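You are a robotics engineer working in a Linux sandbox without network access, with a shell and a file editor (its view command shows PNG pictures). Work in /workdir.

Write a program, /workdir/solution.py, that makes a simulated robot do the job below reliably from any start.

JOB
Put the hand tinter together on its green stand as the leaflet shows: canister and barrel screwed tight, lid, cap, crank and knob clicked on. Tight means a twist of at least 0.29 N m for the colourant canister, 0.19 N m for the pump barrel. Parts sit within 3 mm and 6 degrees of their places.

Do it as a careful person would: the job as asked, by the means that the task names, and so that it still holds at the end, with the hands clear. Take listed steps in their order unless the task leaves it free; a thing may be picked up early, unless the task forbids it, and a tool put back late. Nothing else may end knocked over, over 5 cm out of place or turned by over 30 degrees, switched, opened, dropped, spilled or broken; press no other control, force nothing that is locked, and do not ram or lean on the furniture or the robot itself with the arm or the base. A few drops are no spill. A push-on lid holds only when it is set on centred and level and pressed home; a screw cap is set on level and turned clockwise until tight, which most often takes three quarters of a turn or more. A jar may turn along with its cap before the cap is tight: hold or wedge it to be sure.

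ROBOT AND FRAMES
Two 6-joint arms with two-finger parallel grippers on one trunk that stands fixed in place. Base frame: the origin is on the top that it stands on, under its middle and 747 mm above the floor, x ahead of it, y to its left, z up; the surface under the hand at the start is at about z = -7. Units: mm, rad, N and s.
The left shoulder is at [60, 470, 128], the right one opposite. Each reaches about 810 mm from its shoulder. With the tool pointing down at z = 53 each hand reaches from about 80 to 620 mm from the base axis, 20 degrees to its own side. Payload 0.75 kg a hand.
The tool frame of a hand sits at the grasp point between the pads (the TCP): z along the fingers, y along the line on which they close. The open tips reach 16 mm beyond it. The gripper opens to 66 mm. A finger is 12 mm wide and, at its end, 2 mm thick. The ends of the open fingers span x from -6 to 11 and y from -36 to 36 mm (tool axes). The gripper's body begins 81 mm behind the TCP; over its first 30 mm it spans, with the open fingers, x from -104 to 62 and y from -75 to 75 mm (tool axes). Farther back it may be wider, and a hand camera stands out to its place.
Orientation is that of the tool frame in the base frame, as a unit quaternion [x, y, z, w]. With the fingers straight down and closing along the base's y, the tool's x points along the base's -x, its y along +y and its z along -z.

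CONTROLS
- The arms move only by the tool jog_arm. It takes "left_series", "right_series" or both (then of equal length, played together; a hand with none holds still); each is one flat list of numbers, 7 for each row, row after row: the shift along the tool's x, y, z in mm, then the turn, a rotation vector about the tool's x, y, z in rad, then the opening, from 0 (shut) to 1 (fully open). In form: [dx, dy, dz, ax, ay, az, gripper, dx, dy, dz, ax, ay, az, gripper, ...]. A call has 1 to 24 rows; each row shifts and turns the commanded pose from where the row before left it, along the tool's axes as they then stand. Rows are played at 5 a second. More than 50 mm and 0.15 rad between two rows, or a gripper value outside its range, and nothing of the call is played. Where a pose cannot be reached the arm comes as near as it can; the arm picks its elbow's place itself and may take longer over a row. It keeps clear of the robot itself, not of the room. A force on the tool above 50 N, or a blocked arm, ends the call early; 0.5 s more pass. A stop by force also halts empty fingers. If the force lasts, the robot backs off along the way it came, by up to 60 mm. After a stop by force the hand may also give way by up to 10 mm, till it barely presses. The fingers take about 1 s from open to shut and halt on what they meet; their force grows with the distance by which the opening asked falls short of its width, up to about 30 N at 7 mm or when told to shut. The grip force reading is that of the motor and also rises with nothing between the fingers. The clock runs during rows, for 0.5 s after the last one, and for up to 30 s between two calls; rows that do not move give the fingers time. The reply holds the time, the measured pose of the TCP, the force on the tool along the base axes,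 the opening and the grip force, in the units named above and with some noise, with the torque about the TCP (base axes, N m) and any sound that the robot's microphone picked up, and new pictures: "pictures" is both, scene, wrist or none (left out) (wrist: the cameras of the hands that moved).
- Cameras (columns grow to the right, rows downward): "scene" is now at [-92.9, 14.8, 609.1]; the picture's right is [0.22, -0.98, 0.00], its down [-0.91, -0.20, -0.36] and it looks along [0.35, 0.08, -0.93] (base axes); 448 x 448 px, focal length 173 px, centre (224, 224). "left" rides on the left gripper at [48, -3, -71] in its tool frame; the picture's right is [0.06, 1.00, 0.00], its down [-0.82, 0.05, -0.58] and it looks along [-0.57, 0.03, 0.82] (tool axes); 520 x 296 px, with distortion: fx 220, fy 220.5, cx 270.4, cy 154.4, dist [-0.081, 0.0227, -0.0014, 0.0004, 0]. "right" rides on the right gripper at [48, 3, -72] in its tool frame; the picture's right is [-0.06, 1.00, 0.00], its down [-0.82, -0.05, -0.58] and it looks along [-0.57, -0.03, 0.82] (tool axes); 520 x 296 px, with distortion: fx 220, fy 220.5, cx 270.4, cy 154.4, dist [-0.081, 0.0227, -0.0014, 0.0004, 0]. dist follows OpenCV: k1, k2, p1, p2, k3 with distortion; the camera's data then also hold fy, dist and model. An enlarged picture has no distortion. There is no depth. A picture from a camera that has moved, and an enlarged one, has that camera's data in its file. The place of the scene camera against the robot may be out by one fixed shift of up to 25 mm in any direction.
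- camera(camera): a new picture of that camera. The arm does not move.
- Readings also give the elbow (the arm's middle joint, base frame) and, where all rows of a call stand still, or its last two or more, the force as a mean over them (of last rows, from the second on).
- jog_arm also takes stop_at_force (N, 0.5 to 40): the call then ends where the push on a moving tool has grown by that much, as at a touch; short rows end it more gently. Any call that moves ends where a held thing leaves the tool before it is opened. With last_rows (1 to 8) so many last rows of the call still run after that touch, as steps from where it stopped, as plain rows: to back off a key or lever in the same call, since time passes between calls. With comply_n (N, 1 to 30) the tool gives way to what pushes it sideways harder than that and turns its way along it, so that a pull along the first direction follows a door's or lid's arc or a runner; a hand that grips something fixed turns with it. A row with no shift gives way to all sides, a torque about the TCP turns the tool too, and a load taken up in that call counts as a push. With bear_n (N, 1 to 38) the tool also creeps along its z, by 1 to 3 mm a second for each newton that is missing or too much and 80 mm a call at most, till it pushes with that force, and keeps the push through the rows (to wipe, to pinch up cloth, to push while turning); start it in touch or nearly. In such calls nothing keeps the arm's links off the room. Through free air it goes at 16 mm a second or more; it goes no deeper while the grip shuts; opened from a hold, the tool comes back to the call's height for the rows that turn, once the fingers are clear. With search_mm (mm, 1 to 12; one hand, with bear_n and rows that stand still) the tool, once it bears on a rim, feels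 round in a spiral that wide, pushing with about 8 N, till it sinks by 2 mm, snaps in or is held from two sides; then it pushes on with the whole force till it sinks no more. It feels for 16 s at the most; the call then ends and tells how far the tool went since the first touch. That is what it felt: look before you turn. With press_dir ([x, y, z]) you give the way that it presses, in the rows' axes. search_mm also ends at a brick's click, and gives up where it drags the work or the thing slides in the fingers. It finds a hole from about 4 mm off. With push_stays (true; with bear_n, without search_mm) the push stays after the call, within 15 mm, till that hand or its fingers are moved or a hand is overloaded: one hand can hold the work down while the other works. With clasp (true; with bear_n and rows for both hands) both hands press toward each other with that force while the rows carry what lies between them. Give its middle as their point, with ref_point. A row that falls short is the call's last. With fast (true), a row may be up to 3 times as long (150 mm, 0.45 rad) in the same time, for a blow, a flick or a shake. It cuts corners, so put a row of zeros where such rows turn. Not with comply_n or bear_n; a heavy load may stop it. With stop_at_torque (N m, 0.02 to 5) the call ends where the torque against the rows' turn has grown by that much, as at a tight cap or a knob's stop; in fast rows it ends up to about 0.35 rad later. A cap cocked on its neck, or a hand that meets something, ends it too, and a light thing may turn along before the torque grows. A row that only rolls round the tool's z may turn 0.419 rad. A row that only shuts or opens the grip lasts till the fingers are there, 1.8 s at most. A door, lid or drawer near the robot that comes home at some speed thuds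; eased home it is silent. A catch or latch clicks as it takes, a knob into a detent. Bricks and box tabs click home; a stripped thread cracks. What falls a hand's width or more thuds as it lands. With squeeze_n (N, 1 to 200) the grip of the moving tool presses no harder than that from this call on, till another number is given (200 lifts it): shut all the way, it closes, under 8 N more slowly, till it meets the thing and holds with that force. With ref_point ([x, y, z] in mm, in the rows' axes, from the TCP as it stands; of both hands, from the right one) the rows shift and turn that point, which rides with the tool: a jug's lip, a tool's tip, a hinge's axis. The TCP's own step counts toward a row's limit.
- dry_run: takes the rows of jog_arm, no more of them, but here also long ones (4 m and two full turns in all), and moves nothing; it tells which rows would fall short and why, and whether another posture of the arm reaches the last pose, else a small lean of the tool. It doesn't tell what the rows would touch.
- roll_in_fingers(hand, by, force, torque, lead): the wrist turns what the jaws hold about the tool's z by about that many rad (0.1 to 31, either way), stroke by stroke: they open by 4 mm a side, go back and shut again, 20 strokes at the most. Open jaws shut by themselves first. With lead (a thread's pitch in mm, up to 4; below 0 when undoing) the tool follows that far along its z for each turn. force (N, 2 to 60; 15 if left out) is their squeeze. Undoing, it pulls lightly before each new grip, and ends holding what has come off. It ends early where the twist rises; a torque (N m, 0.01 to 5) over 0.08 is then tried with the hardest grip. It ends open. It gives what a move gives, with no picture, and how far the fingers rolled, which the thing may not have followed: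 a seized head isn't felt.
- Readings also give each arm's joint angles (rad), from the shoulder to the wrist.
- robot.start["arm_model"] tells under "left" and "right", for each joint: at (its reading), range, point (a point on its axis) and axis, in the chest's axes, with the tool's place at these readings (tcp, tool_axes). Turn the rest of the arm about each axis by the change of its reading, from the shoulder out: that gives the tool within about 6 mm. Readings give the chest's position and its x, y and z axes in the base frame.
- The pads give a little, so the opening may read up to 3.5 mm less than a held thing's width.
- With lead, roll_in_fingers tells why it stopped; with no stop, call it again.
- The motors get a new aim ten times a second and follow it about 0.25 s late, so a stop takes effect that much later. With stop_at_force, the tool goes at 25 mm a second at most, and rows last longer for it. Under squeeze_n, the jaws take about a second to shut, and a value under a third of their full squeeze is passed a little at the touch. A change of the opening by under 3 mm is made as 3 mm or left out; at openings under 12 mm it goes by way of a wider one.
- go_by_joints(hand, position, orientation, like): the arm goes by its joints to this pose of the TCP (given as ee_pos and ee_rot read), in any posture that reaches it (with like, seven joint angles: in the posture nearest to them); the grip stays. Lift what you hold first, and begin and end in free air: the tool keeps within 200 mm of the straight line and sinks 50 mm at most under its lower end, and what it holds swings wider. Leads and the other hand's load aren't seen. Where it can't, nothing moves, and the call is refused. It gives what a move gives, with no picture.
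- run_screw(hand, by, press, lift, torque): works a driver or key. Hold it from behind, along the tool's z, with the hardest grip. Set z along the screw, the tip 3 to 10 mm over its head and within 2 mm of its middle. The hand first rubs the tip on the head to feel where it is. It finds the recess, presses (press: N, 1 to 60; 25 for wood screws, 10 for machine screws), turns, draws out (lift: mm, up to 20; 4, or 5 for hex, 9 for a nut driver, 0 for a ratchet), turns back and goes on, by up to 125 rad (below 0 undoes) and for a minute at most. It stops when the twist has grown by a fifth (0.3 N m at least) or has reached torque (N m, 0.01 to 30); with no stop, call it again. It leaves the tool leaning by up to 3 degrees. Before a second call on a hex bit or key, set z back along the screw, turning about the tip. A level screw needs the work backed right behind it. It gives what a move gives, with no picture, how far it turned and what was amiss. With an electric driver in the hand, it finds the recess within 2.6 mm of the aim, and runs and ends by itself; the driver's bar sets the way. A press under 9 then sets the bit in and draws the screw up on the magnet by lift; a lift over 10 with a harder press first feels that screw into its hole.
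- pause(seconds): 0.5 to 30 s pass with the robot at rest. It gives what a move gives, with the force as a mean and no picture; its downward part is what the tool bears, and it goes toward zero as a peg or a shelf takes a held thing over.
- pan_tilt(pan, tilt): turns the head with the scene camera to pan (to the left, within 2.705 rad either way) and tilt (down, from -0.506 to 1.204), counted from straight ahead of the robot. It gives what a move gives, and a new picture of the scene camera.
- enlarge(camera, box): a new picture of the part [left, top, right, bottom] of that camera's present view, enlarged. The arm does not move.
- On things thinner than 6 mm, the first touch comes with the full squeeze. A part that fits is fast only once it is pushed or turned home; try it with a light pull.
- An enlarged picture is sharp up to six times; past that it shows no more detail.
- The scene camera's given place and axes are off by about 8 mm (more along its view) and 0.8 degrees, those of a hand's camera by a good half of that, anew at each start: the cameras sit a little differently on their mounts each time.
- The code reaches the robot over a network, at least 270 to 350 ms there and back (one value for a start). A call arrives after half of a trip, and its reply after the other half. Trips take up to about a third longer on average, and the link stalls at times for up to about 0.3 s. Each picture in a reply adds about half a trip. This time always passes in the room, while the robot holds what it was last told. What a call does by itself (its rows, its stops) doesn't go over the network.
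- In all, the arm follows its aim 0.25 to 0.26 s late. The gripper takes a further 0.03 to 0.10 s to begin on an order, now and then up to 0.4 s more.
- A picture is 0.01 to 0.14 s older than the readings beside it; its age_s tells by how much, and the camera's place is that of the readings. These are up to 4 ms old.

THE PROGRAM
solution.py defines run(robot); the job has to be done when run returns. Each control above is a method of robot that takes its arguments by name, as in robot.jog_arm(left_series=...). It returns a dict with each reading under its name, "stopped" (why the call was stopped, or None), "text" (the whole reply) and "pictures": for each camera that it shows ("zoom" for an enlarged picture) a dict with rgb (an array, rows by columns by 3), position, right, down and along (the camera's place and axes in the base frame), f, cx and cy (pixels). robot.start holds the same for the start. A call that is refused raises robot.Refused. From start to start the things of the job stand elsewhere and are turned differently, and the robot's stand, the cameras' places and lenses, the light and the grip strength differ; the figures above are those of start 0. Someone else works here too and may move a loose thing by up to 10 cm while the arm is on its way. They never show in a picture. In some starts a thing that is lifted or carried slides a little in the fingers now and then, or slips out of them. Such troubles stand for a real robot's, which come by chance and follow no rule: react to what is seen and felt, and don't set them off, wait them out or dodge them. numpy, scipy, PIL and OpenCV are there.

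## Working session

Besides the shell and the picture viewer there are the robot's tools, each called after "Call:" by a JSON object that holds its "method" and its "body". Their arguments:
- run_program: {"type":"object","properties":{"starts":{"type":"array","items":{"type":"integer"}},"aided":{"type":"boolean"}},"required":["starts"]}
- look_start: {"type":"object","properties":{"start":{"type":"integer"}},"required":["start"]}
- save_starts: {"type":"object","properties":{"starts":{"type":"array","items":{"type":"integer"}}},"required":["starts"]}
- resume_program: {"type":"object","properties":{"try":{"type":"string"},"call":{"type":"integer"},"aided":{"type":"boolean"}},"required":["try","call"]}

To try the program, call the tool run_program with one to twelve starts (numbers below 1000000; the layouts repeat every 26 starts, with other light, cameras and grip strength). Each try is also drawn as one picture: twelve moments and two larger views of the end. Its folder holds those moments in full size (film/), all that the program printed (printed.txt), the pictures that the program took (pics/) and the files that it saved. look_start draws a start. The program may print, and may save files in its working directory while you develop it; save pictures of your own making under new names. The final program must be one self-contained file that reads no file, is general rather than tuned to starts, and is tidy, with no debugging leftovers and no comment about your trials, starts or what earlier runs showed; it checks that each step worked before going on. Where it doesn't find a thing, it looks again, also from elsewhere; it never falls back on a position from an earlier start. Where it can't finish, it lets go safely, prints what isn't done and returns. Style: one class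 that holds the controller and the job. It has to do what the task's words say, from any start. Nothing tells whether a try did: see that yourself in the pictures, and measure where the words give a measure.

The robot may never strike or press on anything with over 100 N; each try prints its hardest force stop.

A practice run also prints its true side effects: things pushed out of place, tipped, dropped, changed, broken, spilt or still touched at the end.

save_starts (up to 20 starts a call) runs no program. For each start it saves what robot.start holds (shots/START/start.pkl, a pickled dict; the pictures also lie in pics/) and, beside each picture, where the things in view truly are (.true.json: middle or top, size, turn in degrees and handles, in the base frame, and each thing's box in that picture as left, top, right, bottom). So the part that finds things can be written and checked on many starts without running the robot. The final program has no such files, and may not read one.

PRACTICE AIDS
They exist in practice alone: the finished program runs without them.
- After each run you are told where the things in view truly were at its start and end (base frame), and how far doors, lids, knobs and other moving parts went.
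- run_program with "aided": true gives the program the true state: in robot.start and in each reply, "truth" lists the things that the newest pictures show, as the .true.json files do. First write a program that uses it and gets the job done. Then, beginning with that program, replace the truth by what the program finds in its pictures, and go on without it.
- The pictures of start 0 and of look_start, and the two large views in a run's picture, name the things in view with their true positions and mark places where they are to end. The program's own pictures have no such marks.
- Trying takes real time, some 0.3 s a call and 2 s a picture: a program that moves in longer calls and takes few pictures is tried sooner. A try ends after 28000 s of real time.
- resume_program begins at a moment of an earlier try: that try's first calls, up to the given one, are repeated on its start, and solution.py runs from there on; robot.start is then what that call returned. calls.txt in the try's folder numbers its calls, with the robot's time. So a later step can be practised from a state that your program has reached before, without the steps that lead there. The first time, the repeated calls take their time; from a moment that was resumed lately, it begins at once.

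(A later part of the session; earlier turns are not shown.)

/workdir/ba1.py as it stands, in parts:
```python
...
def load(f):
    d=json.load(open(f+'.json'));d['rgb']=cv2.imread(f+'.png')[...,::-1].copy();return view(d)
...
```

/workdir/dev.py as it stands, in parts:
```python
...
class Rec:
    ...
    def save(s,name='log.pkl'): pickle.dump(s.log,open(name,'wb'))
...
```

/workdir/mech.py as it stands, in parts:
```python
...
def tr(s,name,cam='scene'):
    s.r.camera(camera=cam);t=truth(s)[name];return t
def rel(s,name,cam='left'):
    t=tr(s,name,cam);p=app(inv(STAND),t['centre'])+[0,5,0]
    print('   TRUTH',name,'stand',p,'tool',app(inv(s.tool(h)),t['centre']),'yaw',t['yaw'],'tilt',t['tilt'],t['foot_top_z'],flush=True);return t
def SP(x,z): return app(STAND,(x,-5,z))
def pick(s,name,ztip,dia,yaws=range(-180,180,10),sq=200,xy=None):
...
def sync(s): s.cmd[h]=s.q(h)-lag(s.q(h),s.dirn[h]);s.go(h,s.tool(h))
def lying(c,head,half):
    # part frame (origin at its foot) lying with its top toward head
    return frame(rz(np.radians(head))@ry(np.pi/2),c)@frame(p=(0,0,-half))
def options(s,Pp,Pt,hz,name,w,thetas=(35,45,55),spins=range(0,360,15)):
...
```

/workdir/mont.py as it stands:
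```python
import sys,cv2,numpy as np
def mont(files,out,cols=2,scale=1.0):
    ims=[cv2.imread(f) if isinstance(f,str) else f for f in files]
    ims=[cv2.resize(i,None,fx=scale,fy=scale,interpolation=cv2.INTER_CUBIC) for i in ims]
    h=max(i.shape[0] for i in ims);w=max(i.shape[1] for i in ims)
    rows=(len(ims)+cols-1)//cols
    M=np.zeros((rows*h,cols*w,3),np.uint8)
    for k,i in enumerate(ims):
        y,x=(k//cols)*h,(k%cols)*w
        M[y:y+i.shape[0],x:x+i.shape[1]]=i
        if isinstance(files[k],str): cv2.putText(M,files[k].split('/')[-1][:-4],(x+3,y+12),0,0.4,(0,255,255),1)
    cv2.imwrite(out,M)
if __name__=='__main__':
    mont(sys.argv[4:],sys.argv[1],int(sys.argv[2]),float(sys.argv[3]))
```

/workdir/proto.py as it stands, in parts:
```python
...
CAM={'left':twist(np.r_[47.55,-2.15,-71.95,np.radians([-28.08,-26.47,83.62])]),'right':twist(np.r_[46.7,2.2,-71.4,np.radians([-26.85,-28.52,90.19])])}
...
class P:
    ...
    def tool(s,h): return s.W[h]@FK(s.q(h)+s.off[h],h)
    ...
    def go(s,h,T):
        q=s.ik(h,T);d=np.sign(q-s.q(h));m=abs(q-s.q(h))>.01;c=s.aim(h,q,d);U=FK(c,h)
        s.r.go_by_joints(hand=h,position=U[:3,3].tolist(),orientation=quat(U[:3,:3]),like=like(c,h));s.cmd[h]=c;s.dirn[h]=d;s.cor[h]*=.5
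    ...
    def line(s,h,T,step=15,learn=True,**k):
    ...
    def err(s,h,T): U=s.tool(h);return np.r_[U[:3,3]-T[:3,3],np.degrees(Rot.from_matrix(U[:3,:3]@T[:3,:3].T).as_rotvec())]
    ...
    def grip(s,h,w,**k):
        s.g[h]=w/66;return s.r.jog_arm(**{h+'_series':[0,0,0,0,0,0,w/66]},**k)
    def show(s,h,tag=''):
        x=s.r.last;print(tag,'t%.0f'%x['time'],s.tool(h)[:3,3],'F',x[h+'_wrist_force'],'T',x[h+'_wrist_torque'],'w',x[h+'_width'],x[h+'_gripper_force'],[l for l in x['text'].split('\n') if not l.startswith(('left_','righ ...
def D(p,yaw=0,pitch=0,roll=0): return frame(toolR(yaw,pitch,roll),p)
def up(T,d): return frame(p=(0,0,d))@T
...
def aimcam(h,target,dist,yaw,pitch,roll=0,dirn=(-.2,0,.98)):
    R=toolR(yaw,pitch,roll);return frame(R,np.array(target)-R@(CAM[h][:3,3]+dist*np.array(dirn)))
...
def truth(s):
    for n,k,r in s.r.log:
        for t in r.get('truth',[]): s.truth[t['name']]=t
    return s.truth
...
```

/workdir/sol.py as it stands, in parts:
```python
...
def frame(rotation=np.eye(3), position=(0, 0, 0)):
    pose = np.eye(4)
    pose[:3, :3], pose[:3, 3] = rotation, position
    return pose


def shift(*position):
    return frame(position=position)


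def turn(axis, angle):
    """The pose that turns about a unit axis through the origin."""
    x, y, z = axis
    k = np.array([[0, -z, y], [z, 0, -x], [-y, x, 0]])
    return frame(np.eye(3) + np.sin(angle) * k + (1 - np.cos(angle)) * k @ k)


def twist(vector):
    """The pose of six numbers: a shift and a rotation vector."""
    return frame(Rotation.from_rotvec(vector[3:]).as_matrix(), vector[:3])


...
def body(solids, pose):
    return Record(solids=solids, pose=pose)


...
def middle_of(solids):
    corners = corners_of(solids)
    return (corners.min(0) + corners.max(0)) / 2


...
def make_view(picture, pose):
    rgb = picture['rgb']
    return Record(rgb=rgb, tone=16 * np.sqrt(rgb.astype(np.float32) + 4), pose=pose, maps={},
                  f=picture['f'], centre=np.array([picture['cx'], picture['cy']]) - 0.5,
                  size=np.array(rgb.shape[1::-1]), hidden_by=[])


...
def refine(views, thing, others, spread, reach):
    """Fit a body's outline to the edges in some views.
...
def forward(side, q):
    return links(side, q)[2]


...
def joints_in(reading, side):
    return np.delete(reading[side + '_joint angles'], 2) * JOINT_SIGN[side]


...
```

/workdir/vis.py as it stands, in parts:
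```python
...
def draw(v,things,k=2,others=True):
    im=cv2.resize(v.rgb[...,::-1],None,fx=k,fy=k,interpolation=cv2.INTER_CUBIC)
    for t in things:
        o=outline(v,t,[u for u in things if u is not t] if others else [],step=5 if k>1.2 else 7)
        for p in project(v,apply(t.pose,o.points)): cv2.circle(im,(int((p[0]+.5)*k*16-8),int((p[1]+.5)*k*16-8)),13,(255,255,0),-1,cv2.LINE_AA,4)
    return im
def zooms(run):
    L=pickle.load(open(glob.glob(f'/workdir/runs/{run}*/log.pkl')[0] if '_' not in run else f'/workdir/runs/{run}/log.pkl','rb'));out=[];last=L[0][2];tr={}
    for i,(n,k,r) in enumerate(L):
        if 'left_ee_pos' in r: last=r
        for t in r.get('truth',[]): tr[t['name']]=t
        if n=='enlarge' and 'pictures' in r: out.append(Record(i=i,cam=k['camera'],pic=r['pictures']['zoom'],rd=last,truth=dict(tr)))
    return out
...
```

Call:
{"method": "resume_program", "body": {"try": "021_start0", "call": 83, "aided": true}}

```text
start 0: the program ran to its end; ended at 286 s after 41 calls; force stops 0; side effects: none; picture: runs/023_start0/film.png
truly, at the start (base frame, mm): canister seal middle [108.0, 219.0, -3.0], turned 175.0 degrees; stirring paddle middle [330.0, 59.0, 53.0], turned -94.0 degrees; pump valve middle [259.0, 96.0, 5.0], turned 145.0 degrees; pump plunger middle [326.0, -6.0, 50.0], turned -94.0 degrees; dose collar middle [431.0, 124.0, 0.0], turned -102.0 degrees; colourant canister middle [74.0, 133.0, 21.0], turned 30.0 degrees; canister lid middle [403.0, 389.0, 1.0], turned -79.0 degrees; stirring crank middle [167.0, 374.0, 1.0], turned -126.0 degrees; pump barrel middle [218.0, -85.0, 10.0], turned -91.0 degrees; barrel cap middle [145.0, 1.0, 1.0], turned 88.0 degrees; plunger knob middle [315.0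, 148.0, 6.0], turned 84.0 degrees; leaflet middle [544.0, -561.0, 125.0], turned -94.0 degrees; teal t-shirt middle [323.0, -337.0, 24.0], its own corners (two of the hem, then the upper outer ends) [[244.0, -337.0, -6.0], [316.0, -333.0, -6.0], [366.0, -439.0, -6.0], [273.0, -257.0, -6.0]], the middle of its top edge [405.0, -365.0, -3.0], 20% lying open; leaflet middle [600.0, 272.0, 125.0], turned -95.0 degrees
truly, at the end (base frame, mm): stirring paddle middle [243.0, 259.0, 144.0], turned -93.0 degrees; pump valve middle [259.0, 96.0, 5.0], turned 145.0 degrees; pump plunger middle [326.0, -6.0, 50.0], turned -94.0 degrees; dose collar middle [431.0, 124.0, 0.0], turned -102.0 degrees; colourant canister middle [243.0, 260.0, 123.0], turned 21.0 degrees; canister lid middle [403.0, 389.0, 1.0], turned -79.0 degrees; stirring crank middle [167.0, 374.0, 1.0], turned -126.0 degrees; pump barrel middle [218.0, -85.0, 10.0], turned -91.0 degrees; barrel cap middle [145.0, 1.0, 1.0], turned 88.0 degrees; plunger knob middle [315.0, 148.0, 6.0], turned 84.0 degrees; leaflet middle [544.0, -561.0, 125.0], turned -94.0 degrees; teal t-shirt middle [323.0, -337.0, 24.0], its own corners (two of the hem, then the upper outer ends) [[244.0, -337.0, -6.0], [316.0, -333.0, -6.0], [366.0, -439.0, -6.0], [273.0, -257.0, -6.0]], the middle of its top edge [405.0, -365.0, -3.0], 20% lying open; leaflet middle [600.0, 272.0, 125.0], turned -95.0 degrees
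stirring paddle 14.326490582084134 -94
[-0.3  0.1  2.5 -0.1 -0.1 -0. ]
grip t253 [329.   55.9 102.7] F [2.1, -1.8, 2.6] T [0.09, 0.02, -0.01] w 10.7 29.9 []
lift t259 [278.9 154.7 313.1] F [3.0, -3.9, 2.3] T [-0.05, 0.02, 0.04] w 10.7 30.1 []
   TRUTH stirring paddle stand [ 58.3  43.  269. ] tool [ 4.7 -0.5 51.1] yaw -94.0 tilt 1 [205.0, 319.0]
   TRUTH stirring paddle stand [-42.1   0.5 249. ] tool [ 4.1  0.2 51.4] yaw -94.0 tilt 0 [185.0, 299.0]
z0 t265 [242.8 257.3 279.9] F [2.7, -2.0, 1.7] T [0.02, 0.06, -0.05] w 10.7 29.5 []
z-20 t267 [241.7 256.5 259.4] F [2.5, -2.1, 2.3] T [0.03, 0.05, -0.03] w 10.7 29.8 []
z-40 t268 [241.6 257.8 240.6] F [1.7, -2.8, 1.7] T [0.05, 0.03, -0.08] w 10.7 29.8 []
z-55 t270 [243.4 256.7 226.5] F [-0.4, -0.8, 2.5] T [0.03, 0.01, 0.02] w 10.7 29.9 []
z-65 t271 [242.5 257.  215.5] F [0.9, -1.4, 1.8] T [0.03, 0.04, 0.06] w 10.7 30.1 []
   TRUTH stirring paddle stand [-40.2   0.6 171. ] tool [ 3.3  0.3 51.5] yaw -93.0 tilt 1 [107.0, 221.0]
z-72 t273 [242.1 257.5 208.5] F [-0.4, -2.1, 1.7] T [0.05, 0.02, 0.04] w 10.7 29.9 []
   TRUTH stirring paddle stand [-40.2   0.6 164. ] tool [ 2.8  0.7 51.5] yaw -94.0 tilt 1 [100.0, 214.0]
z-78 t275 [241.7 257.3 203.4] F [0.6, -0.4, 2.3] T [-0.02, 0.07, -0.06] w 10.4 29.7 []
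   TRUTH stirring paddle stand [-40.1  -0.4 159. ] tool [ 2.9 -0.  51.4] yaw -93.0 tilt 1 [95.0, 209.0]
z-83 t276 [241.4 257.1 198.5] F [-0.1, -1.1, 1.6] T [0.06, -0.01, 0.03] w 10.4 29.6 []
   TRUTH stirring paddle stand [-40.1  -0.4 154. ] tool [ 3.3  0.2 51.4] yaw -94.0 tilt 1 [90.0, 204.0]
z-88 t278 [241.9 256.6 195.3] F [-0.8, -1.4, 7.6] T [0.21, 0.08, 0.03] w 10.7 29.7 []
   TRUTH stirring paddle stand [-40.1  -0.4 151. ] tool [ 3.7 -0.4 51.3] yaw -93.0 tilt 0 [87.0, 201.0]
z-93 t280 [242.3 255.3 195.1] F [-0.5, -0.2, 15.9] T [0.23, 0.17, 0.01] w 10.7 30.1 []
   TRUTH stirring paddle stand [-39.2   0.7 151. ] tool [ 4.8 -0.3 51.1] yaw -93.0 tilt 1 [87.0, 201.0]
   TRUTH stirring paddle stand [-39.2   0.7 151. ] tool [ 4.9 -0.5 51.2] yaw -93.0 tilt 0 [87.0, 201.0]
   TRUTH stirring paddle stand [-39.2   0.7 151. ] tool [ 3.7 -2.5 99.8] yaw -93.0 tilt 0 [88.0, 201.0]
```

```bash
cd /workdir && python3 mont.py /tmp/m.png 3 1 runs/023*/pics/*zoom.png $(ls runs/014*/pics/*zoom.png | head -5); tail -1 runs/023*/calls.txt
```

```text
124 285.3 s enlarge
```

View /tmp/m.png

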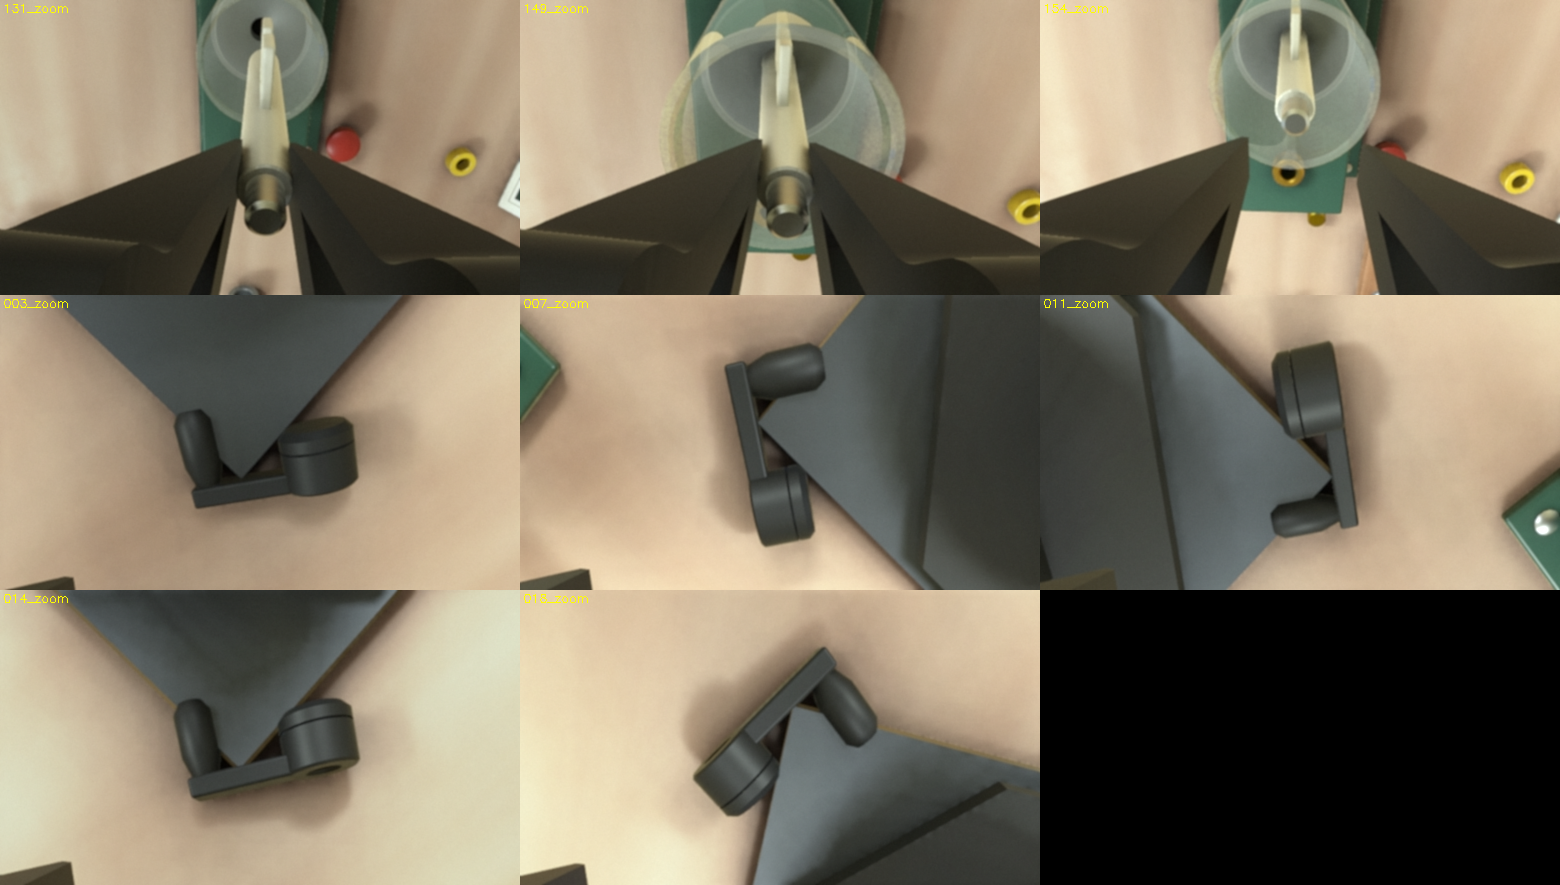

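```bash
cd /workdir && cat >> mech.py <<'E'
def press(s,name,B,zs,fmax=30,look=-99):
    for z in zs:
        s.line(h,up(B,z),step=2,learn=z>6);s.show(h,'z%d'%z)
        if z<look: rel(s,name)
        if s.r.last['left_wrist_force'][2]>fmax: break
E
cat > solution.py <<'E'
import sys; sys.path.insert(0,'/workdir')
from mech import *
def run(robot):
    s=P(robot);s.truth={};truth(s);name='canister lid';sync(s)
    try:
        s.line(h,frame(p=(80,60,10))@s.tool(h));tr(s,name)
        T=pick(s,name,6.5,58);s.line(h,up(T,120),step=30);s.line(h,frame(p=(-50,-50,245))@T,step=40);s.show(h,'lift');t=rel(s,name)
        B=D(SP(-40,176+6.5+TIP),-50)@frame(p=(-PX,0,0));s.line(h,up(B,55),step=40);s.line(h,up(B,38),step=5);t=rel(s,name);s.r.enlarge(camera=h,box=[100,20,440,214])
        press(s,name,B,(28,18,12,8,5,2,-1,-4,-7,-10,-13,-16),look=9)
        s.r.enlarge(camera=h,box=[100,20,440,214]);s.grip(h,66);rel(s,name);s.line(h,up(s.tool(h),50));rel(s,name);s.r.enlarge(camera=h,box=[140,40,400,188])
    finally: s.r.save()
E
```

```text
(no output)
```

Call:
{"method": "resume_program", "body": {"try": "023_start0", "call": 124, "aided": true}}

```text
start 0: the program ran to its end; ended at 339 s after 45 calls; force stops 0; side effects: none; picture: runs/024_start0/film.png
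truly, at the start (base frame, mm): canister seal middle [108.0, 219.0, -3.0], turned 175.0 degrees; stirring paddle middle [330.0, 59.0, 53.0], turned -94.0 degrees; pump valve middle [259.0, 96.0, 5.0], turned 145.0 degrees; pump plunger middle [326.0, -6.0, 50.0], turned -94.0 degrees; dose collar middle [431.0, 124.0, 0.0], turned -102.0 degrees; colourant canister middle [74.0, 133.0, 21.0], turned 30.0 degrees; canister lid middle [403.0, 389.0, 1.0], turned -79.0 degrees; stirring crank middle [167.0, 374.0, 1.0], turned -126.0 degrees; pump barrel middle [218.0, -85.0, 10.0], turned -91.0 degrees; barrel cap middle [145.0, 1.0, 1.0], turned 88.0 degrees; plunger knob middle [315.0, 148.0, 6.0], turned 84.0 degrees; leaflet middle [544.0, -561.0, 125.0], turned -94.0 degrees; teal t-shirt middle [323.0, -337.0, 24.0], its own corners (two of the hem, then the upper outer ends) [[244.0, -337.0, -6.0], [316.0, -333.0, -6.0], [366.0, -439.0, -6.0], [273.0, -257.0, -6.0]], the middle of its top edge [405.0, -365.0, -3.0], 20% lying open; leaflet middle [600.0, 272.0, 125.0], turned -95.0 degrees
truly, at the end (base frame, mm): stirring paddle middle [243.0, 259.0, 144.0], turned -93.0 degrees; pump valve middle [259.0, 96.0, 5.0], turned 145.0 degrees; pump plunger middle [326.0, -6.0, 50.0], turned -94.0 degrees; dose collar middle [431.0, 124.0, 0.0], turned -102.0 degrees; colourant canister middle [243.0, 260.0, 123.0], turned 21.0 degrees; canister lid middle [243.0, 260.0, 178.0], turned -82.0 degrees; stirring crank middle [167.0, 374.0, 1.0], turned -126.0 degrees; pump barrel middle [218.0, -85.0, 10.0], turned -91.0 degrees; barrel cap middle [145.0, 1.0, 1.0], turned 88.0 degrees; plunger knob middle [315.0, 148.0, 6.0], turned 84.0 degrees; leaflet middle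 [544.0, -561.0, 125.0], turned -94.0 degrees; teal t-shirt middle [323.0, -337.0, 24.0], its own corners (two of the hem, then the upper outer ends) [[244.0, -337.0, -6.0], [316.0, -333.0, -6.0], [366.0, -439.0, -6.0], [273.0, -257.0, -6.0]], the middle of its top edge [405.0, -365.0, -3.0], 20% lying open; leaflet middle [600.0, 272.0, 125.0], turned -95.0 degrees
 -0.2, 2.6] T [-0.08, 0.06, -0.05] w 56.4 29.8 []
lift t304 [355.1 335.4 263.6] F [0.8, 1.2, -2.7] T [-0.05, 0.0, -0.04] w 56.4 30.1 []
   TRUTH canister lid stand [-126.   105.4  256. ] tool [ 4.1  0.7 14.6] yaw -79.0 tilt 0 [240.0, 257.0]
   TRUTH canister lid stand [-41.   -1.4 223. ] tool [ 4.3  0.6 15.7] yaw -79.0 tilt 0 [208.0, 225.0]
z28 t310 [243.  257.8 220.4] F [0.1, -1.4, 2.1] T [0.01, 0.03, -0.02] w 56.4 30.2 []
z18 t312 [245.3 258.  211.3] F [0.2, -0.3, 1.2] T [0.05, 0.03, -0.05] w 56.4 29.3 []
z12 t314 [245.6 257.2 205.2] F [0.9, 0.2, 2.2] T [0.05, -0.01, -0.02] w 56.4 30.1 []
z8 t315 [242.1 256.7 198.9] F [3.0, -2.8, 0.6] T [0.02, 0.05, 0.02] w 56.4 29.7 []
   TRUTH canister lid stand [-40.   -2.4 191. ] tool [ 3.8  0.5 14.9] yaw -79.0 tilt 0 [175.0, 192.0]
z5 t317 [243.  257.2 199. ] F [1.4, -3.5, 1.2] T [0.04, 0.03, 0.03] w 56.4 29.7 []
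   TRUTH canister lid stand [-40.   -1.4 191. ] tool [ 3.4  0.3 15. ] yaw -79.0 tilt 0 [175.0, 192.0]
z2 t319 [244.  257.6 196.7] F [0.2, -2.2, 2.4] T [0.08, -0.01, 0.07] w 56.4 30.3 []
   TRUTH canister lid stand [-40.1  -0.4 188. ] tool [ 3.1  0.  15.7] yaw -80.0 tilt 1 [173.0, 190.0]
z-1 t321 [244.6 256.7 194.2] F [0.4, -0.9, 7.2] T [0.19, -0.02, -0.05] w 56.4 29.4 []
   TRUTH canister lid stand [-39.2   0.7 186. ] tool [ 2.8  0.3 15.2] yaw -79.0 tilt 1 [170.0, 188.0]
z-4 t322 [244.6 256.8 194.1] F [-0.6, 1.8, 11.9] T [0.17, 0.11, -0.03] w 56.4 30.0 []
   TRUTH canister lid stand [-39.2   0.7 186. ] tool [ 2.8  0.3 15.1] yaw -79.0 tilt 1 [170.0, 188.0]
z-7 t325 [244.3 256.9 192.9] F [-0.3, 0.9, 13.2] T [0.23, -0.01, -0.06] w 56.4 29.4 ['heard: snap']
   TRUTH canister lid stand [-40.2   0.6 185. ] tool [ 3.4  1.  14.9] yaw -80.0 tilt 0 [170.0, 187.0]
z-10 t327 [244.3 257.  192.3] F [-2.3, 2.4, 15.8] T [0.12, 0.0, 0.04] w 56.4 29.8 []
   TRUTH canister lid stand [-40.2   0.6 185. ] tool [ 3.5  1.  14.2] yaw -81.0 tilt 0 [170.0, 187.0]
z-13 t330 [244.4 256.9 191.8] F [-2.4, 2.6, 18.2] T [0.17, 0.11, 0.05] w 56.4 29.4 []
   TRUTH canister lid stand [-40.2   0.6 185. ] tool [ 3.6  0.9 13.7] yaw -81.0 tilt 0 [170.0, 187.0]
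z-16 t333 [244.7 256.4 189. ] F [-1.3, 2.9, 20.9] T [0.19, 0.12, -0.01] w 56.4 29.4 []
   TRUTH canister lid stand [-40.2   0.6 185. ] tool [ 4.2  1.1 10.9] yaw -82.0 tilt 0 [170.0, 187.0]
   TRUTH canister lid stand [-40.2   0.6 185. ] tool [ 4.3  1.  10.4] yaw -82.0 tilt 0 [170.0, 187.0]
   TRUTH canister lid stand [-40.2   0.6 185. ] tool [ 5.6  1.1 59.9] yaw -82.0 tilt 0 [170.0, 187.0]
```

```bash
cd /workdir
cat cal1.py | head -30; cat > crank0.py <<'E'
from dims0 import *
import proto
Zs=zooms('014_start0')[:5];off=np.radians([-.49,0,-.11,1.73,1.46,-1.72]);W=twist(np.r_[3.5,-.36,.1,np.radians([.54,.21,0])])
S=SHAPES['crank'];vs=[make_view(z.pic,W@forward('left',joints_in(z.rd,'left')+off)@proto.CAM['left']) for z in Zs]
best=[]
for sg in(1,-1):
  for yaw in (-126,54):
    T=shift(167,374,2)@turn(Z,yaw*DEG)@turn(Y,8*DEG)@turn(X,sg*np.pi/2)@shift(*-middle_of(S))
    f=refine(vs,body(S,T),[],[10,10,10,.1,.1,.2],6);best.append(f);print(sg,yaw,f.support)
f=max(best,key=lambda f:f.support);print(f.pose)
fits=[refine([v],f,[],[5,5,5,.03,.03,.03],1.5) for v in vs];print([g.support for g in fits])
mont([draw(v,[g],1.5) for v,g in zip(vs,fits)],'/tmp/m.png',2)
E
python3 crank0.py
```

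```text
from cal0 import *
import cal0
def own(solids,P):
    return np.argmin([abs((P@s.planes[:,:3].T+s.planes[:,3]).max(1)) for s in solids],0)
def morph(solids,P,w,d):
    Q=P.copy()
    for i,s in enumerate(solids):
        lo,hi=s.corners.min(0),s.corners.max(0);k=w==i;t=(P[k]-lo)/(hi-lo);Q[k]+=d[i,:3]*(1-t)+d[i,3:]*t
    return Q
if __name__=='__main__':
    D={}
    for s in(1,2,3,4,5,8,10,11,12):
        x,obs,Zs,sup=calib(f'016_start{s}');D[s]=(x,[(Record(cam=z.cam,pic={k:v for k,v in z.pic.items() if k!='rgb'},rd={k:v for k,v in z.rd.items() if k!='pictures'}),Record(points=m.points,targets=m.targets,normals=m.normals,weight=m.weight,view=Record(f=m.view.f,centre=m.view.centre,pose=m.view.pose),error=m.error)) for z,m in obs],Zs[-1].truth['canister seal']['foot_top_z'][0])
    pickle.dump(D,open('/tmp/obs.pkl','wb'))
1 -126 0.30028482755084535
1 54 0.14757203577355738
-1 -126 0.16469067188706318
-1 54 0.18914657345352173
[[ -0.6  -0.   -0.8 185.7]
 [ -0.8  -0.2   0.6 380. ]
 [ -0.1   1.    0.1   3.6]
 [  0.    0.    0.    1. ]]
[np.float64(0.5679994217163276), np.float64(0.37572356304359045), np.float64(0.5026469584295311), np.float64(0.47230415068557), np.float64(0.48454787820726664)]
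```

View /tmp/m.png

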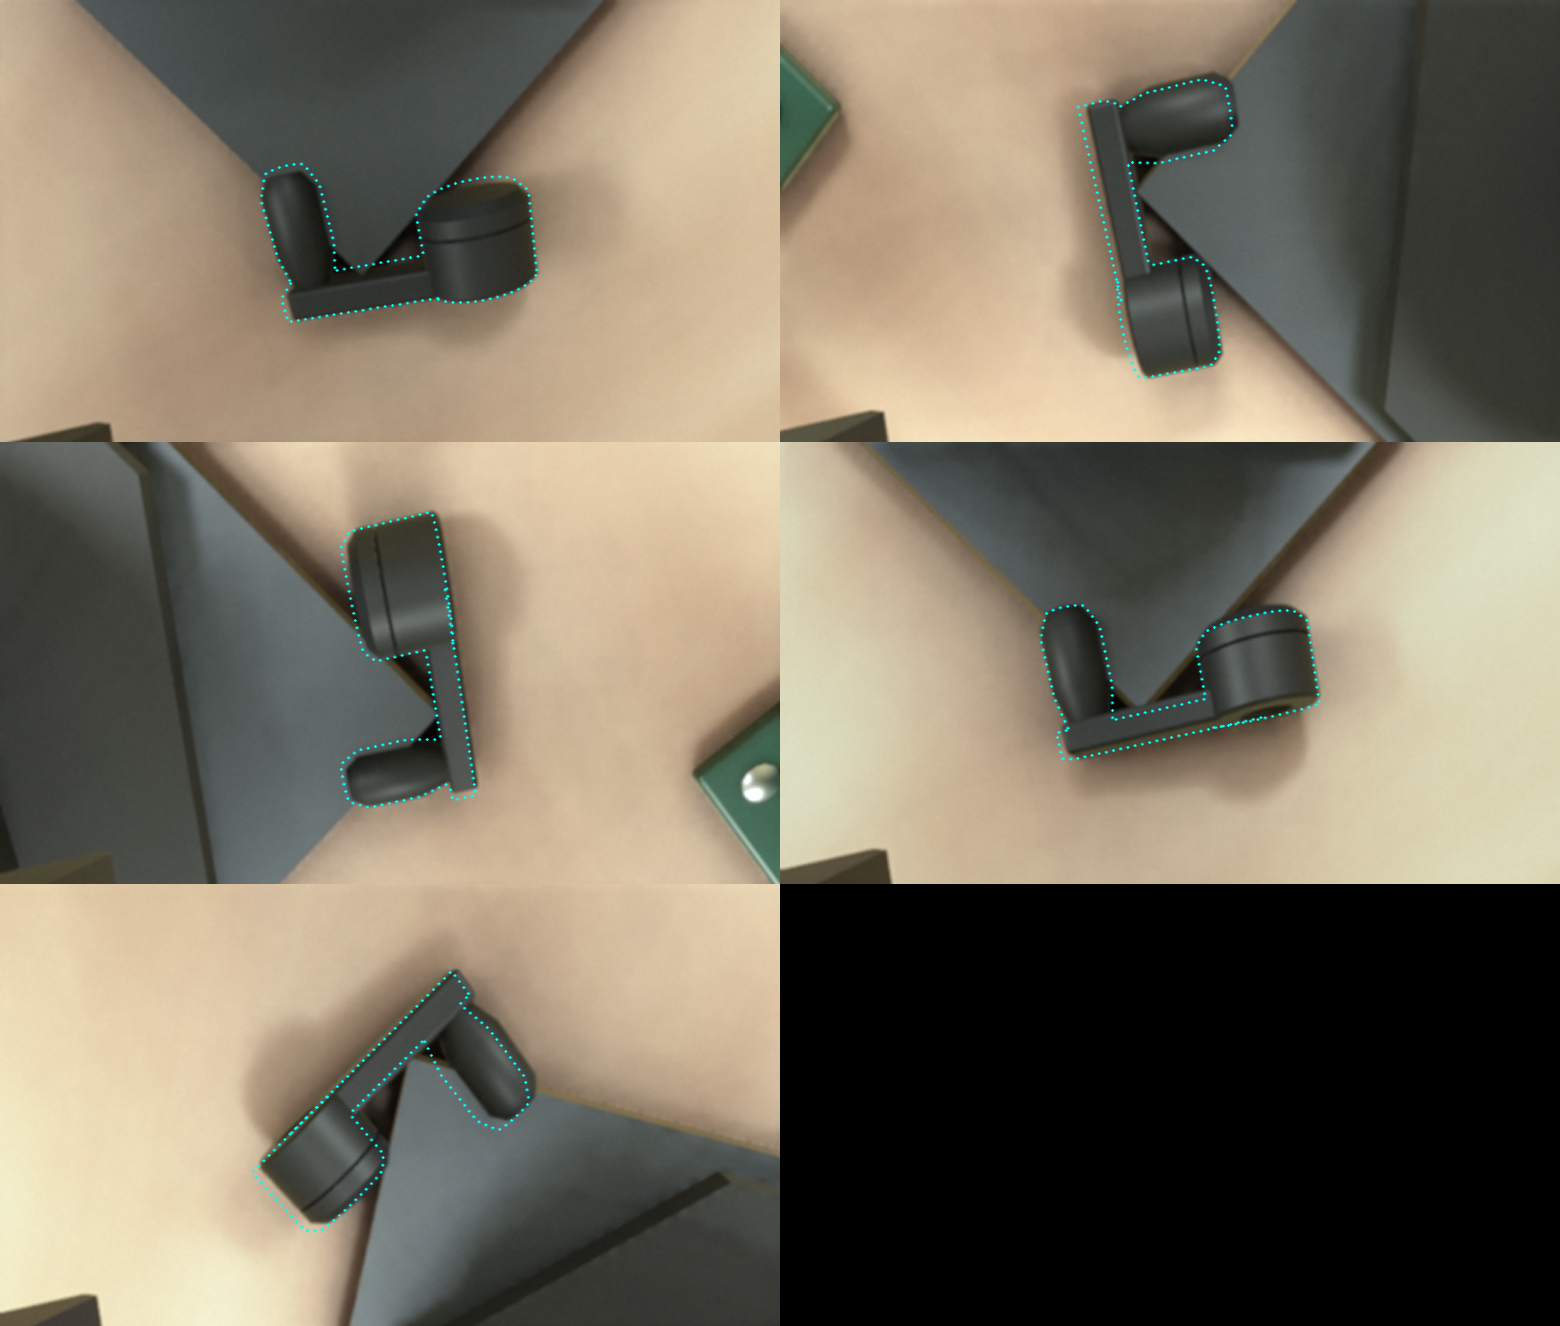

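```bash
cd /workdir && tail -1 runs/024*/calls.txt; cat > solution.py <<'E'
import sys; sys.path.insert(0,'/workdir')
from mech import *
def run(robot):
    s=P(robot);s.truth={};truth(s);name='pump valve';sync(s)
    try:
        s.line(h,frame(p=(20,-160,0))@s.tool(h),step=40);tr(s,name,'left');tr(s,name)
        T=pick(s,name,14,16);s.line(h,up(T,110),step=30)
        B=D(SP(45,68+14+TIP),-4)@frame(p=(-PX,0,0));s.line(h,up(B,38),step=25);s.line(h,up(B,22),step=5);t=rel(s,name);s.r.enlarge(camera=h,box=[140,40,400,188])
        press(s,name,B,(17,13,10,7,4,1,-2,-5),look=15,fmax=10)
        s.r.enlarge(camera=h,box=[140,40,400,188]);s.grip(h,30);s.line(h,up(s.tool(h),60));rel(s,name);s.r.enlarge(camera=h,box=[140,40,400,188])
        name='pump barrel';t=tr(s,name);print(t);s.line(h,up(s.tool(h),70));s.go(h,aimcam(h,t['centre'],230,-75,25));s.r.enlarge(camera=h,box=[100,0,440,200])
    finally: s.r.save()
E
```

```text
169 338.4 s enlarge
```

Call:
{"method": "resume_program", "body": {"try": "024_start0", "call": 169, "aided": true}}

```text
start 0: the program ran to its end; ended at 372 s after 27 calls; force stops 0; side effects: none; picture: runs/025_start0/film.png
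truly, at the start (base frame, mm): canister seal middle [108.0, 219.0, -3.0], turned 175.0 degrees; stirring paddle middle [330.0, 59.0, 53.0], turned -94.0 degrees; pump valve middle [259.0, 96.0, 5.0], turned 145.0 degrees; pump plunger middle [326.0, -6.0, 50.0], turned -94.0 degrees; dose collar middle [431.0, 124.0, 0.0], turned -102.0 degrees; colourant canister middle [74.0, 133.0, 21.0], turned 30.0 degrees; canister lid middle [403.0, 389.0, 1.0], turned -79.0 degrees; stirring crank middle [167.0, 374.0, 1.0], turned -126.0 degrees; pump barrel middle [218.0, -85.0, 10.0], turned -91.0 degrees; barrel cap middle [145.0, 1.0, 1.0], turned 88.0 degrees; plunger knob middle [315.0, 148.0, 6.0], turned 84.0 degrees; leaflet middle [544.0, -561.0, 125.0], turned -94.0 degrees; teal t-shirt middle [323.0, -337.0, 24.0], its own corners (two of the hem, then the upper outer ends) [[244.0, -337.0, -6.0], [316.0, -333.0, -6.0], [366.0, -439.0, -6.0], [273.0, -257.0, -6.0]], the middle of its top edge [405.0, -365.0, -3.0], 20% lying open; leaflet middle [600.0, 272.0, 125.0], turned -95.0 degrees
truly, at the end (base frame, mm): stirring paddle middle [243.0, 259.0, 144.0], turned -93.0 degrees; pump valve middle [237.0, 175.0, 76.0], turned -135.0 degrees; pump plunger middle [326.0, -6.0, 50.0], turned -94.0 degrees; dose collar middle [431.0, 124.0, 0.0], turned -102.0 degrees; colourant canister middle [243.0, 260.0, 123.0], turned 21.0 degrees; canister lid middle [243.0, 260.0, 178.0], turned -82.0 degrees; stirring crank middle [167.0, 374.0, 1.0], turned -126.0 degrees; pump barrel middle [218.0, -85.0, 10.0], turned -91.0 degrees; barrel cap middle [145.0, 1.0, 1.0], turned 88.0 degrees; plunger knob middle [315.0, 148.0, 6.0], turned 84.0 degrees; leaflet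 middle [544.0, -561.0, 125.0], turned -94.0 degrees; teal t-shirt middle [323.0, -337.0, 24.0], its own corners (two of the hem, then the upper outer ends) [[244.0, -337.0, -6.0], [316.0, -333.0, -6.0], [366.0, -439.0, -6.0], [273.0, -257.0, -6.0]], the middle of its top edge [405.0, -365.0, -3.0], 20% lying open
pump valve 14.489923749733276 -90
[ 0.8 -0.1  0.5  0.3  0.1  0.1]
grip t353 [259.8  93.4  23.1] F [0.4, 0.2, 3.0] T [0.0, -0.1, 0.03] w 14.6 30.3 []
   TRUTH pump valve stand [ 44.   1. 104.] tool [ 2.7 -0.6 19. ] yaw -128.0 tilt 1 [85.0, 109.0]
z17 t363 [241.  176.1 116.3] F [-2.3, 5.2, 21.5] T [0.89, -0.02, 0.25] w 14.6 30.0 []
   TRUTH pump valve stand [45.1  0.1 83. ] tool [  0.8   0.4 100.6] yaw -135.0 tilt 0 [64.0, 88.0]
{'name': 'pump barrel', 'centre': [218.0, -85.0, 10.0], 'size': [36.0, 36.0, 95.0], 'yaw': -91.0, 'tilt': 93, 'foot_top_z': [-10.0, 30.0]}
```

```bash
cd /workdir && python3 mont.py /tmp/m.png 2 1.2 runs/025*/pics/*zoom.png; tail -1 runs/025*/calls.txt; ls pics
```

```text
196 372.0 s enlarge
```

View /tmp/m.png

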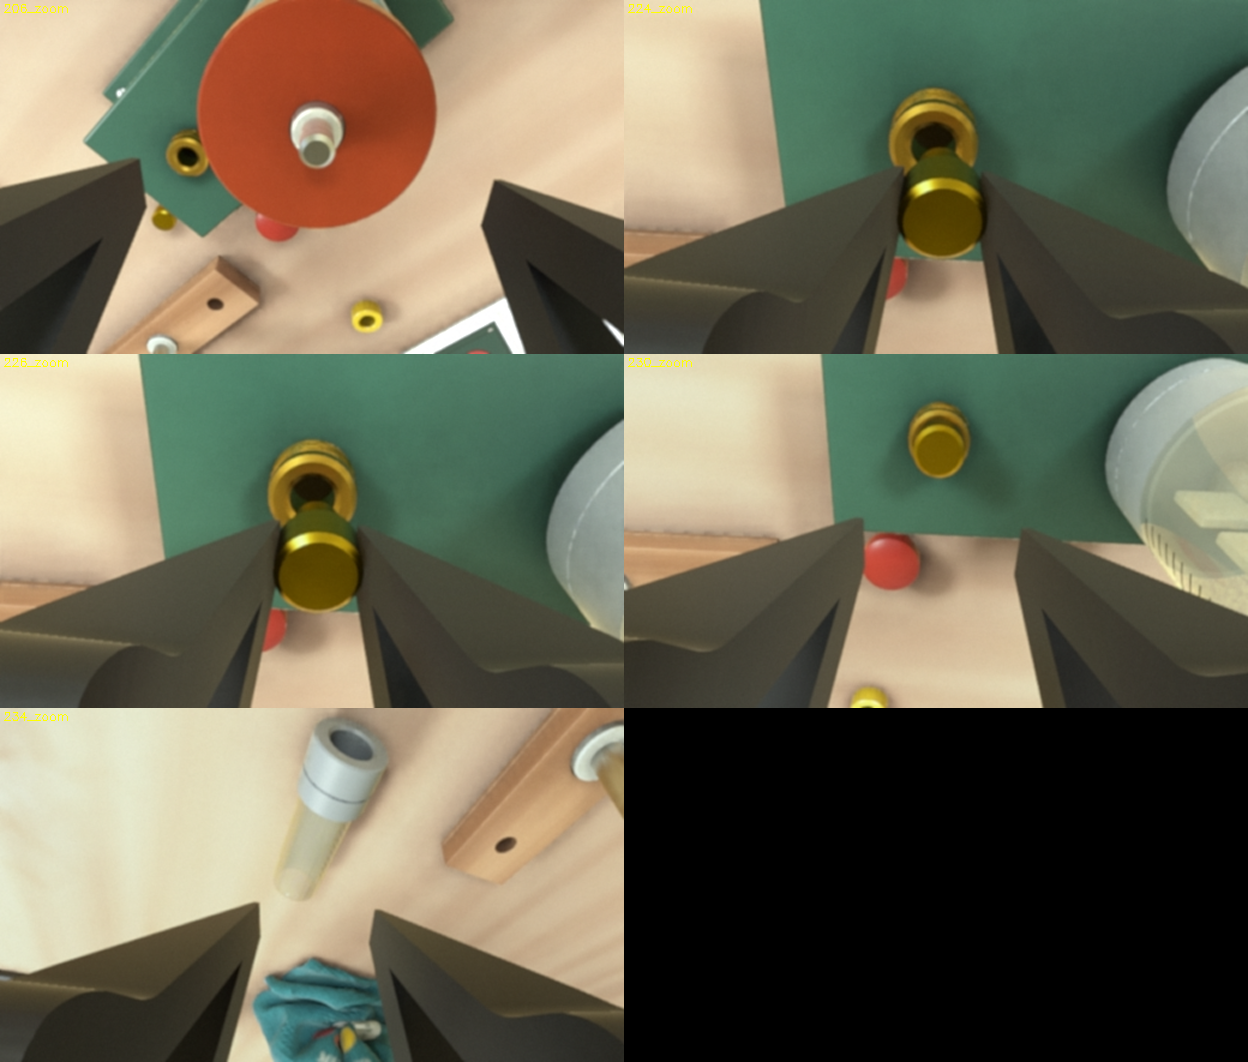

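```bash
cd /workdir && cat > solution.py <<'E'
import sys; sys.path.insert(0,'/workdir')
from mech import *
def run(robot):
    s=P(robot);s.truth={};truth(s);sync(s);name='pump barrel'
    try:
        t=tr(s,name);tr(s,'canister lid');Pp=lying(t['centre'],-91,47.5);Pt=frame(p=SP(45,95))
        o=options(s,Pp,Pt,22,name,52,thetas=(75,82,90))[0];print(o[:4],o[6:]);A,B=o[4:6]
        s.grip(h,52);s.go(h,A@frame(p=(0,0,-45)));s.line(h,A@frame(p=(0,0,-15)),step=8);s.line(h,A,step=5);print(s.err(h,A));s.r.enlarge(camera=h,box=[70,0,470,228])
        s.grip(h,0);s.show(h,'grip');s.line(h,up(A,40),step=10);s.line(h,up(A,120),step=30);s.show(h,'lift')
        s.go(h,up(B,60));s.line(h,up(B,25),step=6);t=rel(s,name);s.r.enlarge(camera=h,box=[70,0,470,228])
        d=np.r_[Pt[:2,3]-t['centre'][:2],0]*.6;B=frame(p=d)@B;print('corr',d)
        press(s,name,B,(15,8,2,-3,-8,-12,-16,-20,-24),look=5,fmax=9)
        s.r.enlarge(camera=h,box=[70,0,470,228]);s.grip(h,56);s.line(h,s.tool(h)@frame(p=(0,0,-60)));rel(s,name);s.r.enlarge(camera=h,box=[70,0,470,228])
    finally: s.r.save()
E
```

```text
(no output)
```

Call:
{"method": "resume_program", "body": {"try": "025_start0", "call": 196, "aided": true}}

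```text
start 0: the program ran to its end; ended at 410 s after 32 calls; force stops 0; side effects: tinter barrel is still touched; picture: runs/026_start0/film.png
truly, at the start (base frame, mm): canister seal middle [108.0, 219.0, -3.0], turned 175.0 degrees; stirring paddle middle [330.0, 59.0, 53.0], turned -94.0 degrees; pump valve middle [259.0, 96.0, 5.0], turned 145.0 degrees; pump plunger middle [326.0, -6.0, 50.0], turned -94.0 degrees; dose collar middle [431.0, 124.0, 0.0], turned -102.0 degrees; colourant canister middle [74.0, 133.0, 21.0], turned 30.0 degrees; canister lid middle [403.0, 389.0, 1.0], turned -79.0 degrees; stirring crank middle [167.0, 374.0, 1.0], turned -126.0 degrees; pump barrel middle [218.0, -85.0, 10.0], turned -91.0 degrees; barrel cap middle [145.0, 1.0, 1.0], turned 88.0 degrees; plunger knob middle [315.0, 148.0, 6.0], turned 84.0 degrees; leaflet middle [544.0, -561.0, 125.0], turned -94.0 degrees; teal t-shirt middle [323.0, -337.0, 24.0], its own corners (two of the hem, then the upper outer ends) [[244.0, -337.0, -6.0], [316.0, -333.0, -6.0], [366.0, -439.0, -6.0], [273.0, -257.0, -6.0]], the middle of its top edge [405.0, -365.0, -3.0], 20% lying open; leaflet middle [600.0, 272.0, 125.0], turned -95.0 degrees
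truly, at the end (base frame, mm): canister seal middle [243.0, 260.0, 67.0], turned -155.0 degrees; stirring paddle middle [243.0, 259.0, 144.0], turned -93.0 degrees; pump plunger middle [326.0, -6.0, 50.0], turned -94.0 degrees; colourant canister middle [243.0, 260.0, 123.0], turned 21.0 degrees; canister lid middle [243.0, 260.0, 178.0], turned -82.0 degrees; stirring crank middle [167.0, 374.0, 1.0], turned -126.0 degrees; pump barrel middle [134.0, 160.0, 42.0], turned 28.0 degrees; barrel cap middle [145.0, 1.0, 1.0], turned 88.0 degrees; plunger knob middle [315.0, 148.0, 6.0], turned 84.0 degrees; leaflet middle [544.0, -561.0, 125.0], turned -94.0 degrees; teal t-shirt middle [323.0, -337.0, 24.0], its own corners (two of the hem, then the upper outer ends) [[244.0, -337.0, -6.0], [316.0, -333.0, -6.0], [366.0, -439.0, -6.0], [273.0, -257.0, -6.0]], the middle of its top edge [405.0, -365.0, -3.0], 20% lying open; leaflet middle [600.0, 272.0, 125.0], turned -95.0 degrees
(np.float64(16.91062250810579), 90, 0, 15) (array([-1.3,  0.8,  1. , -0. ,  1.3,  0.3]), array([-1.6,  0.5,  2.1,  1.3,  1.7, -2.6]))
[ 0.2  1.5 -0.5  0.1 -0.  -0.2]
grip t382 [218.4 -60.1  15.2] F [-0.9, 5.1, 2.6] T [-0.07, 0.0, 0.02] w 33.5 29.7 []
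lift t385 [217.8 -62.4 134.6] F [-2.4, 9.2, -2.0] T [-0.02, -0.04, 0.01] w 33.5 29.8 []
   TRUTH pump barrel stand [ 45.3  -3.9 163. ] tool [-20.7   0.4   1.9] yaw -169.0 tilt 4 [108.0, 205.0]
corr [2.4 0.  0. ]
z15 t394 [232.7 175.4 127. ] F [-0.7, 0.6, 2.1] T [0.09, -0.02, 0.07] w 32.5 30.0 []
z8 t396 [234.6 170.9 122.2] F [-0.3, 1.8, 1.3] T [0.05, -0.04, 0.1] w 32.5 30.2 []
z2 t398 [233.2 173.5 115.2] F [0.7, -0.5, 1.2] T [0.03, -0.04, 0.02] w 32.5 30.3 []
   TRUTH pump barrel stand [ 46.1  -0.9 143. ] tool [-20.8  -0.3   2.8] yaw -169.0 tilt 4 [88.0, 185.0]
z-3 t399 [233.4 173.4 110.3] F [-0.4, 2.2, 1.7] T [0.02, -0.02, 0.04] w 32.5 30.0 []
   TRUTH pump barrel stand [ 46.1  -0.9 139. ] tool [-21.7   0.    2.6] yaw -169.0 tilt 4 [83.0, 180.0]
z-8 t401 [233.2 174.4 104.5] F [-0.1, 2.5, 1.3] T [0.03, 0.04, -0.09] w 32.5 30.4 []
   TRUTH pump barrel stand [ 45.2  -1.9 133. ] tool [-21.5   0.3   1.9] yaw -169.0 tilt 3 [77.0, 174.0]
z-12 t403 [233.1 174.3 103.2] F [-1.5, 3.1, 7.3] T [0.1, -0.07, 0.07] w 32.5 30.2 []
   TRUTH pump barrel stand [ 45.2  -1.9 132. ] tool [-21.7   0.2   2.2] yaw -169.0 tilt 3 [76.0, 173.0]
z-16 t405 [233.1 174.5 103.1] F [-3.5, 2.9, 12.3] T [0.13, 0.08, 0.02] w 32.5 29.7 []
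   TRUTH pump barrel stand [ 45.2  -1.9 132. ] tool [-21.9  -0.2   2.4] yaw -169.0 tilt 3 [76.0, 173.0]
   TRUTH pump barrel stand [  66.6 -101.8   49. ] tool [ 54.6  11.1 -40.1] yaw 28.0 tilt 158 [-11.0, 95.0]
```

```bash
cd /workdir && python3 mont.py /tmp/m.png 2 1.2 $(ls runs/026*/pics/*zoom.png | tail -4) ; tail -12 runs/026*/calls.txt; python3 - <<'E'
import pickle
L=pickle.load(open('/workdir/runs/026_start0/log.pkl','rb'))
for n,k,r in L[-8:]:
    if 'left_ee_pos' in r: print(n,r['left_ee_pos'],r['left_wrist_force'],r['left_width'],r['stopped'],[l for l in r['text'].split('\n') if 'heard' in l])
E
```

```text
217 399.6 s camera
218 401.2 s jog_arm
219 401.5 s camera
220 402.9 s jog_arm
221 403.1 s camera
222 404.9 s jog_arm
223 405.2 s camera
224 405.7 s enlarge
225 407.2 s jog_arm
226 409.0 s jog_arm
227 409.3 s camera
228 409.8 s enlarge
jog_arm [230.8, 180.6, 94.8] [-3.5, 2.9, 12.3] 32.5 None []
jog_arm [231.1, 179.9, 88.5] [0.4, 1.6, 1.6] 55.4 None []
jog_arm [173.4, 164.5, 88.4] [0.7, 3.3, 1.4] 55.4 None []
```

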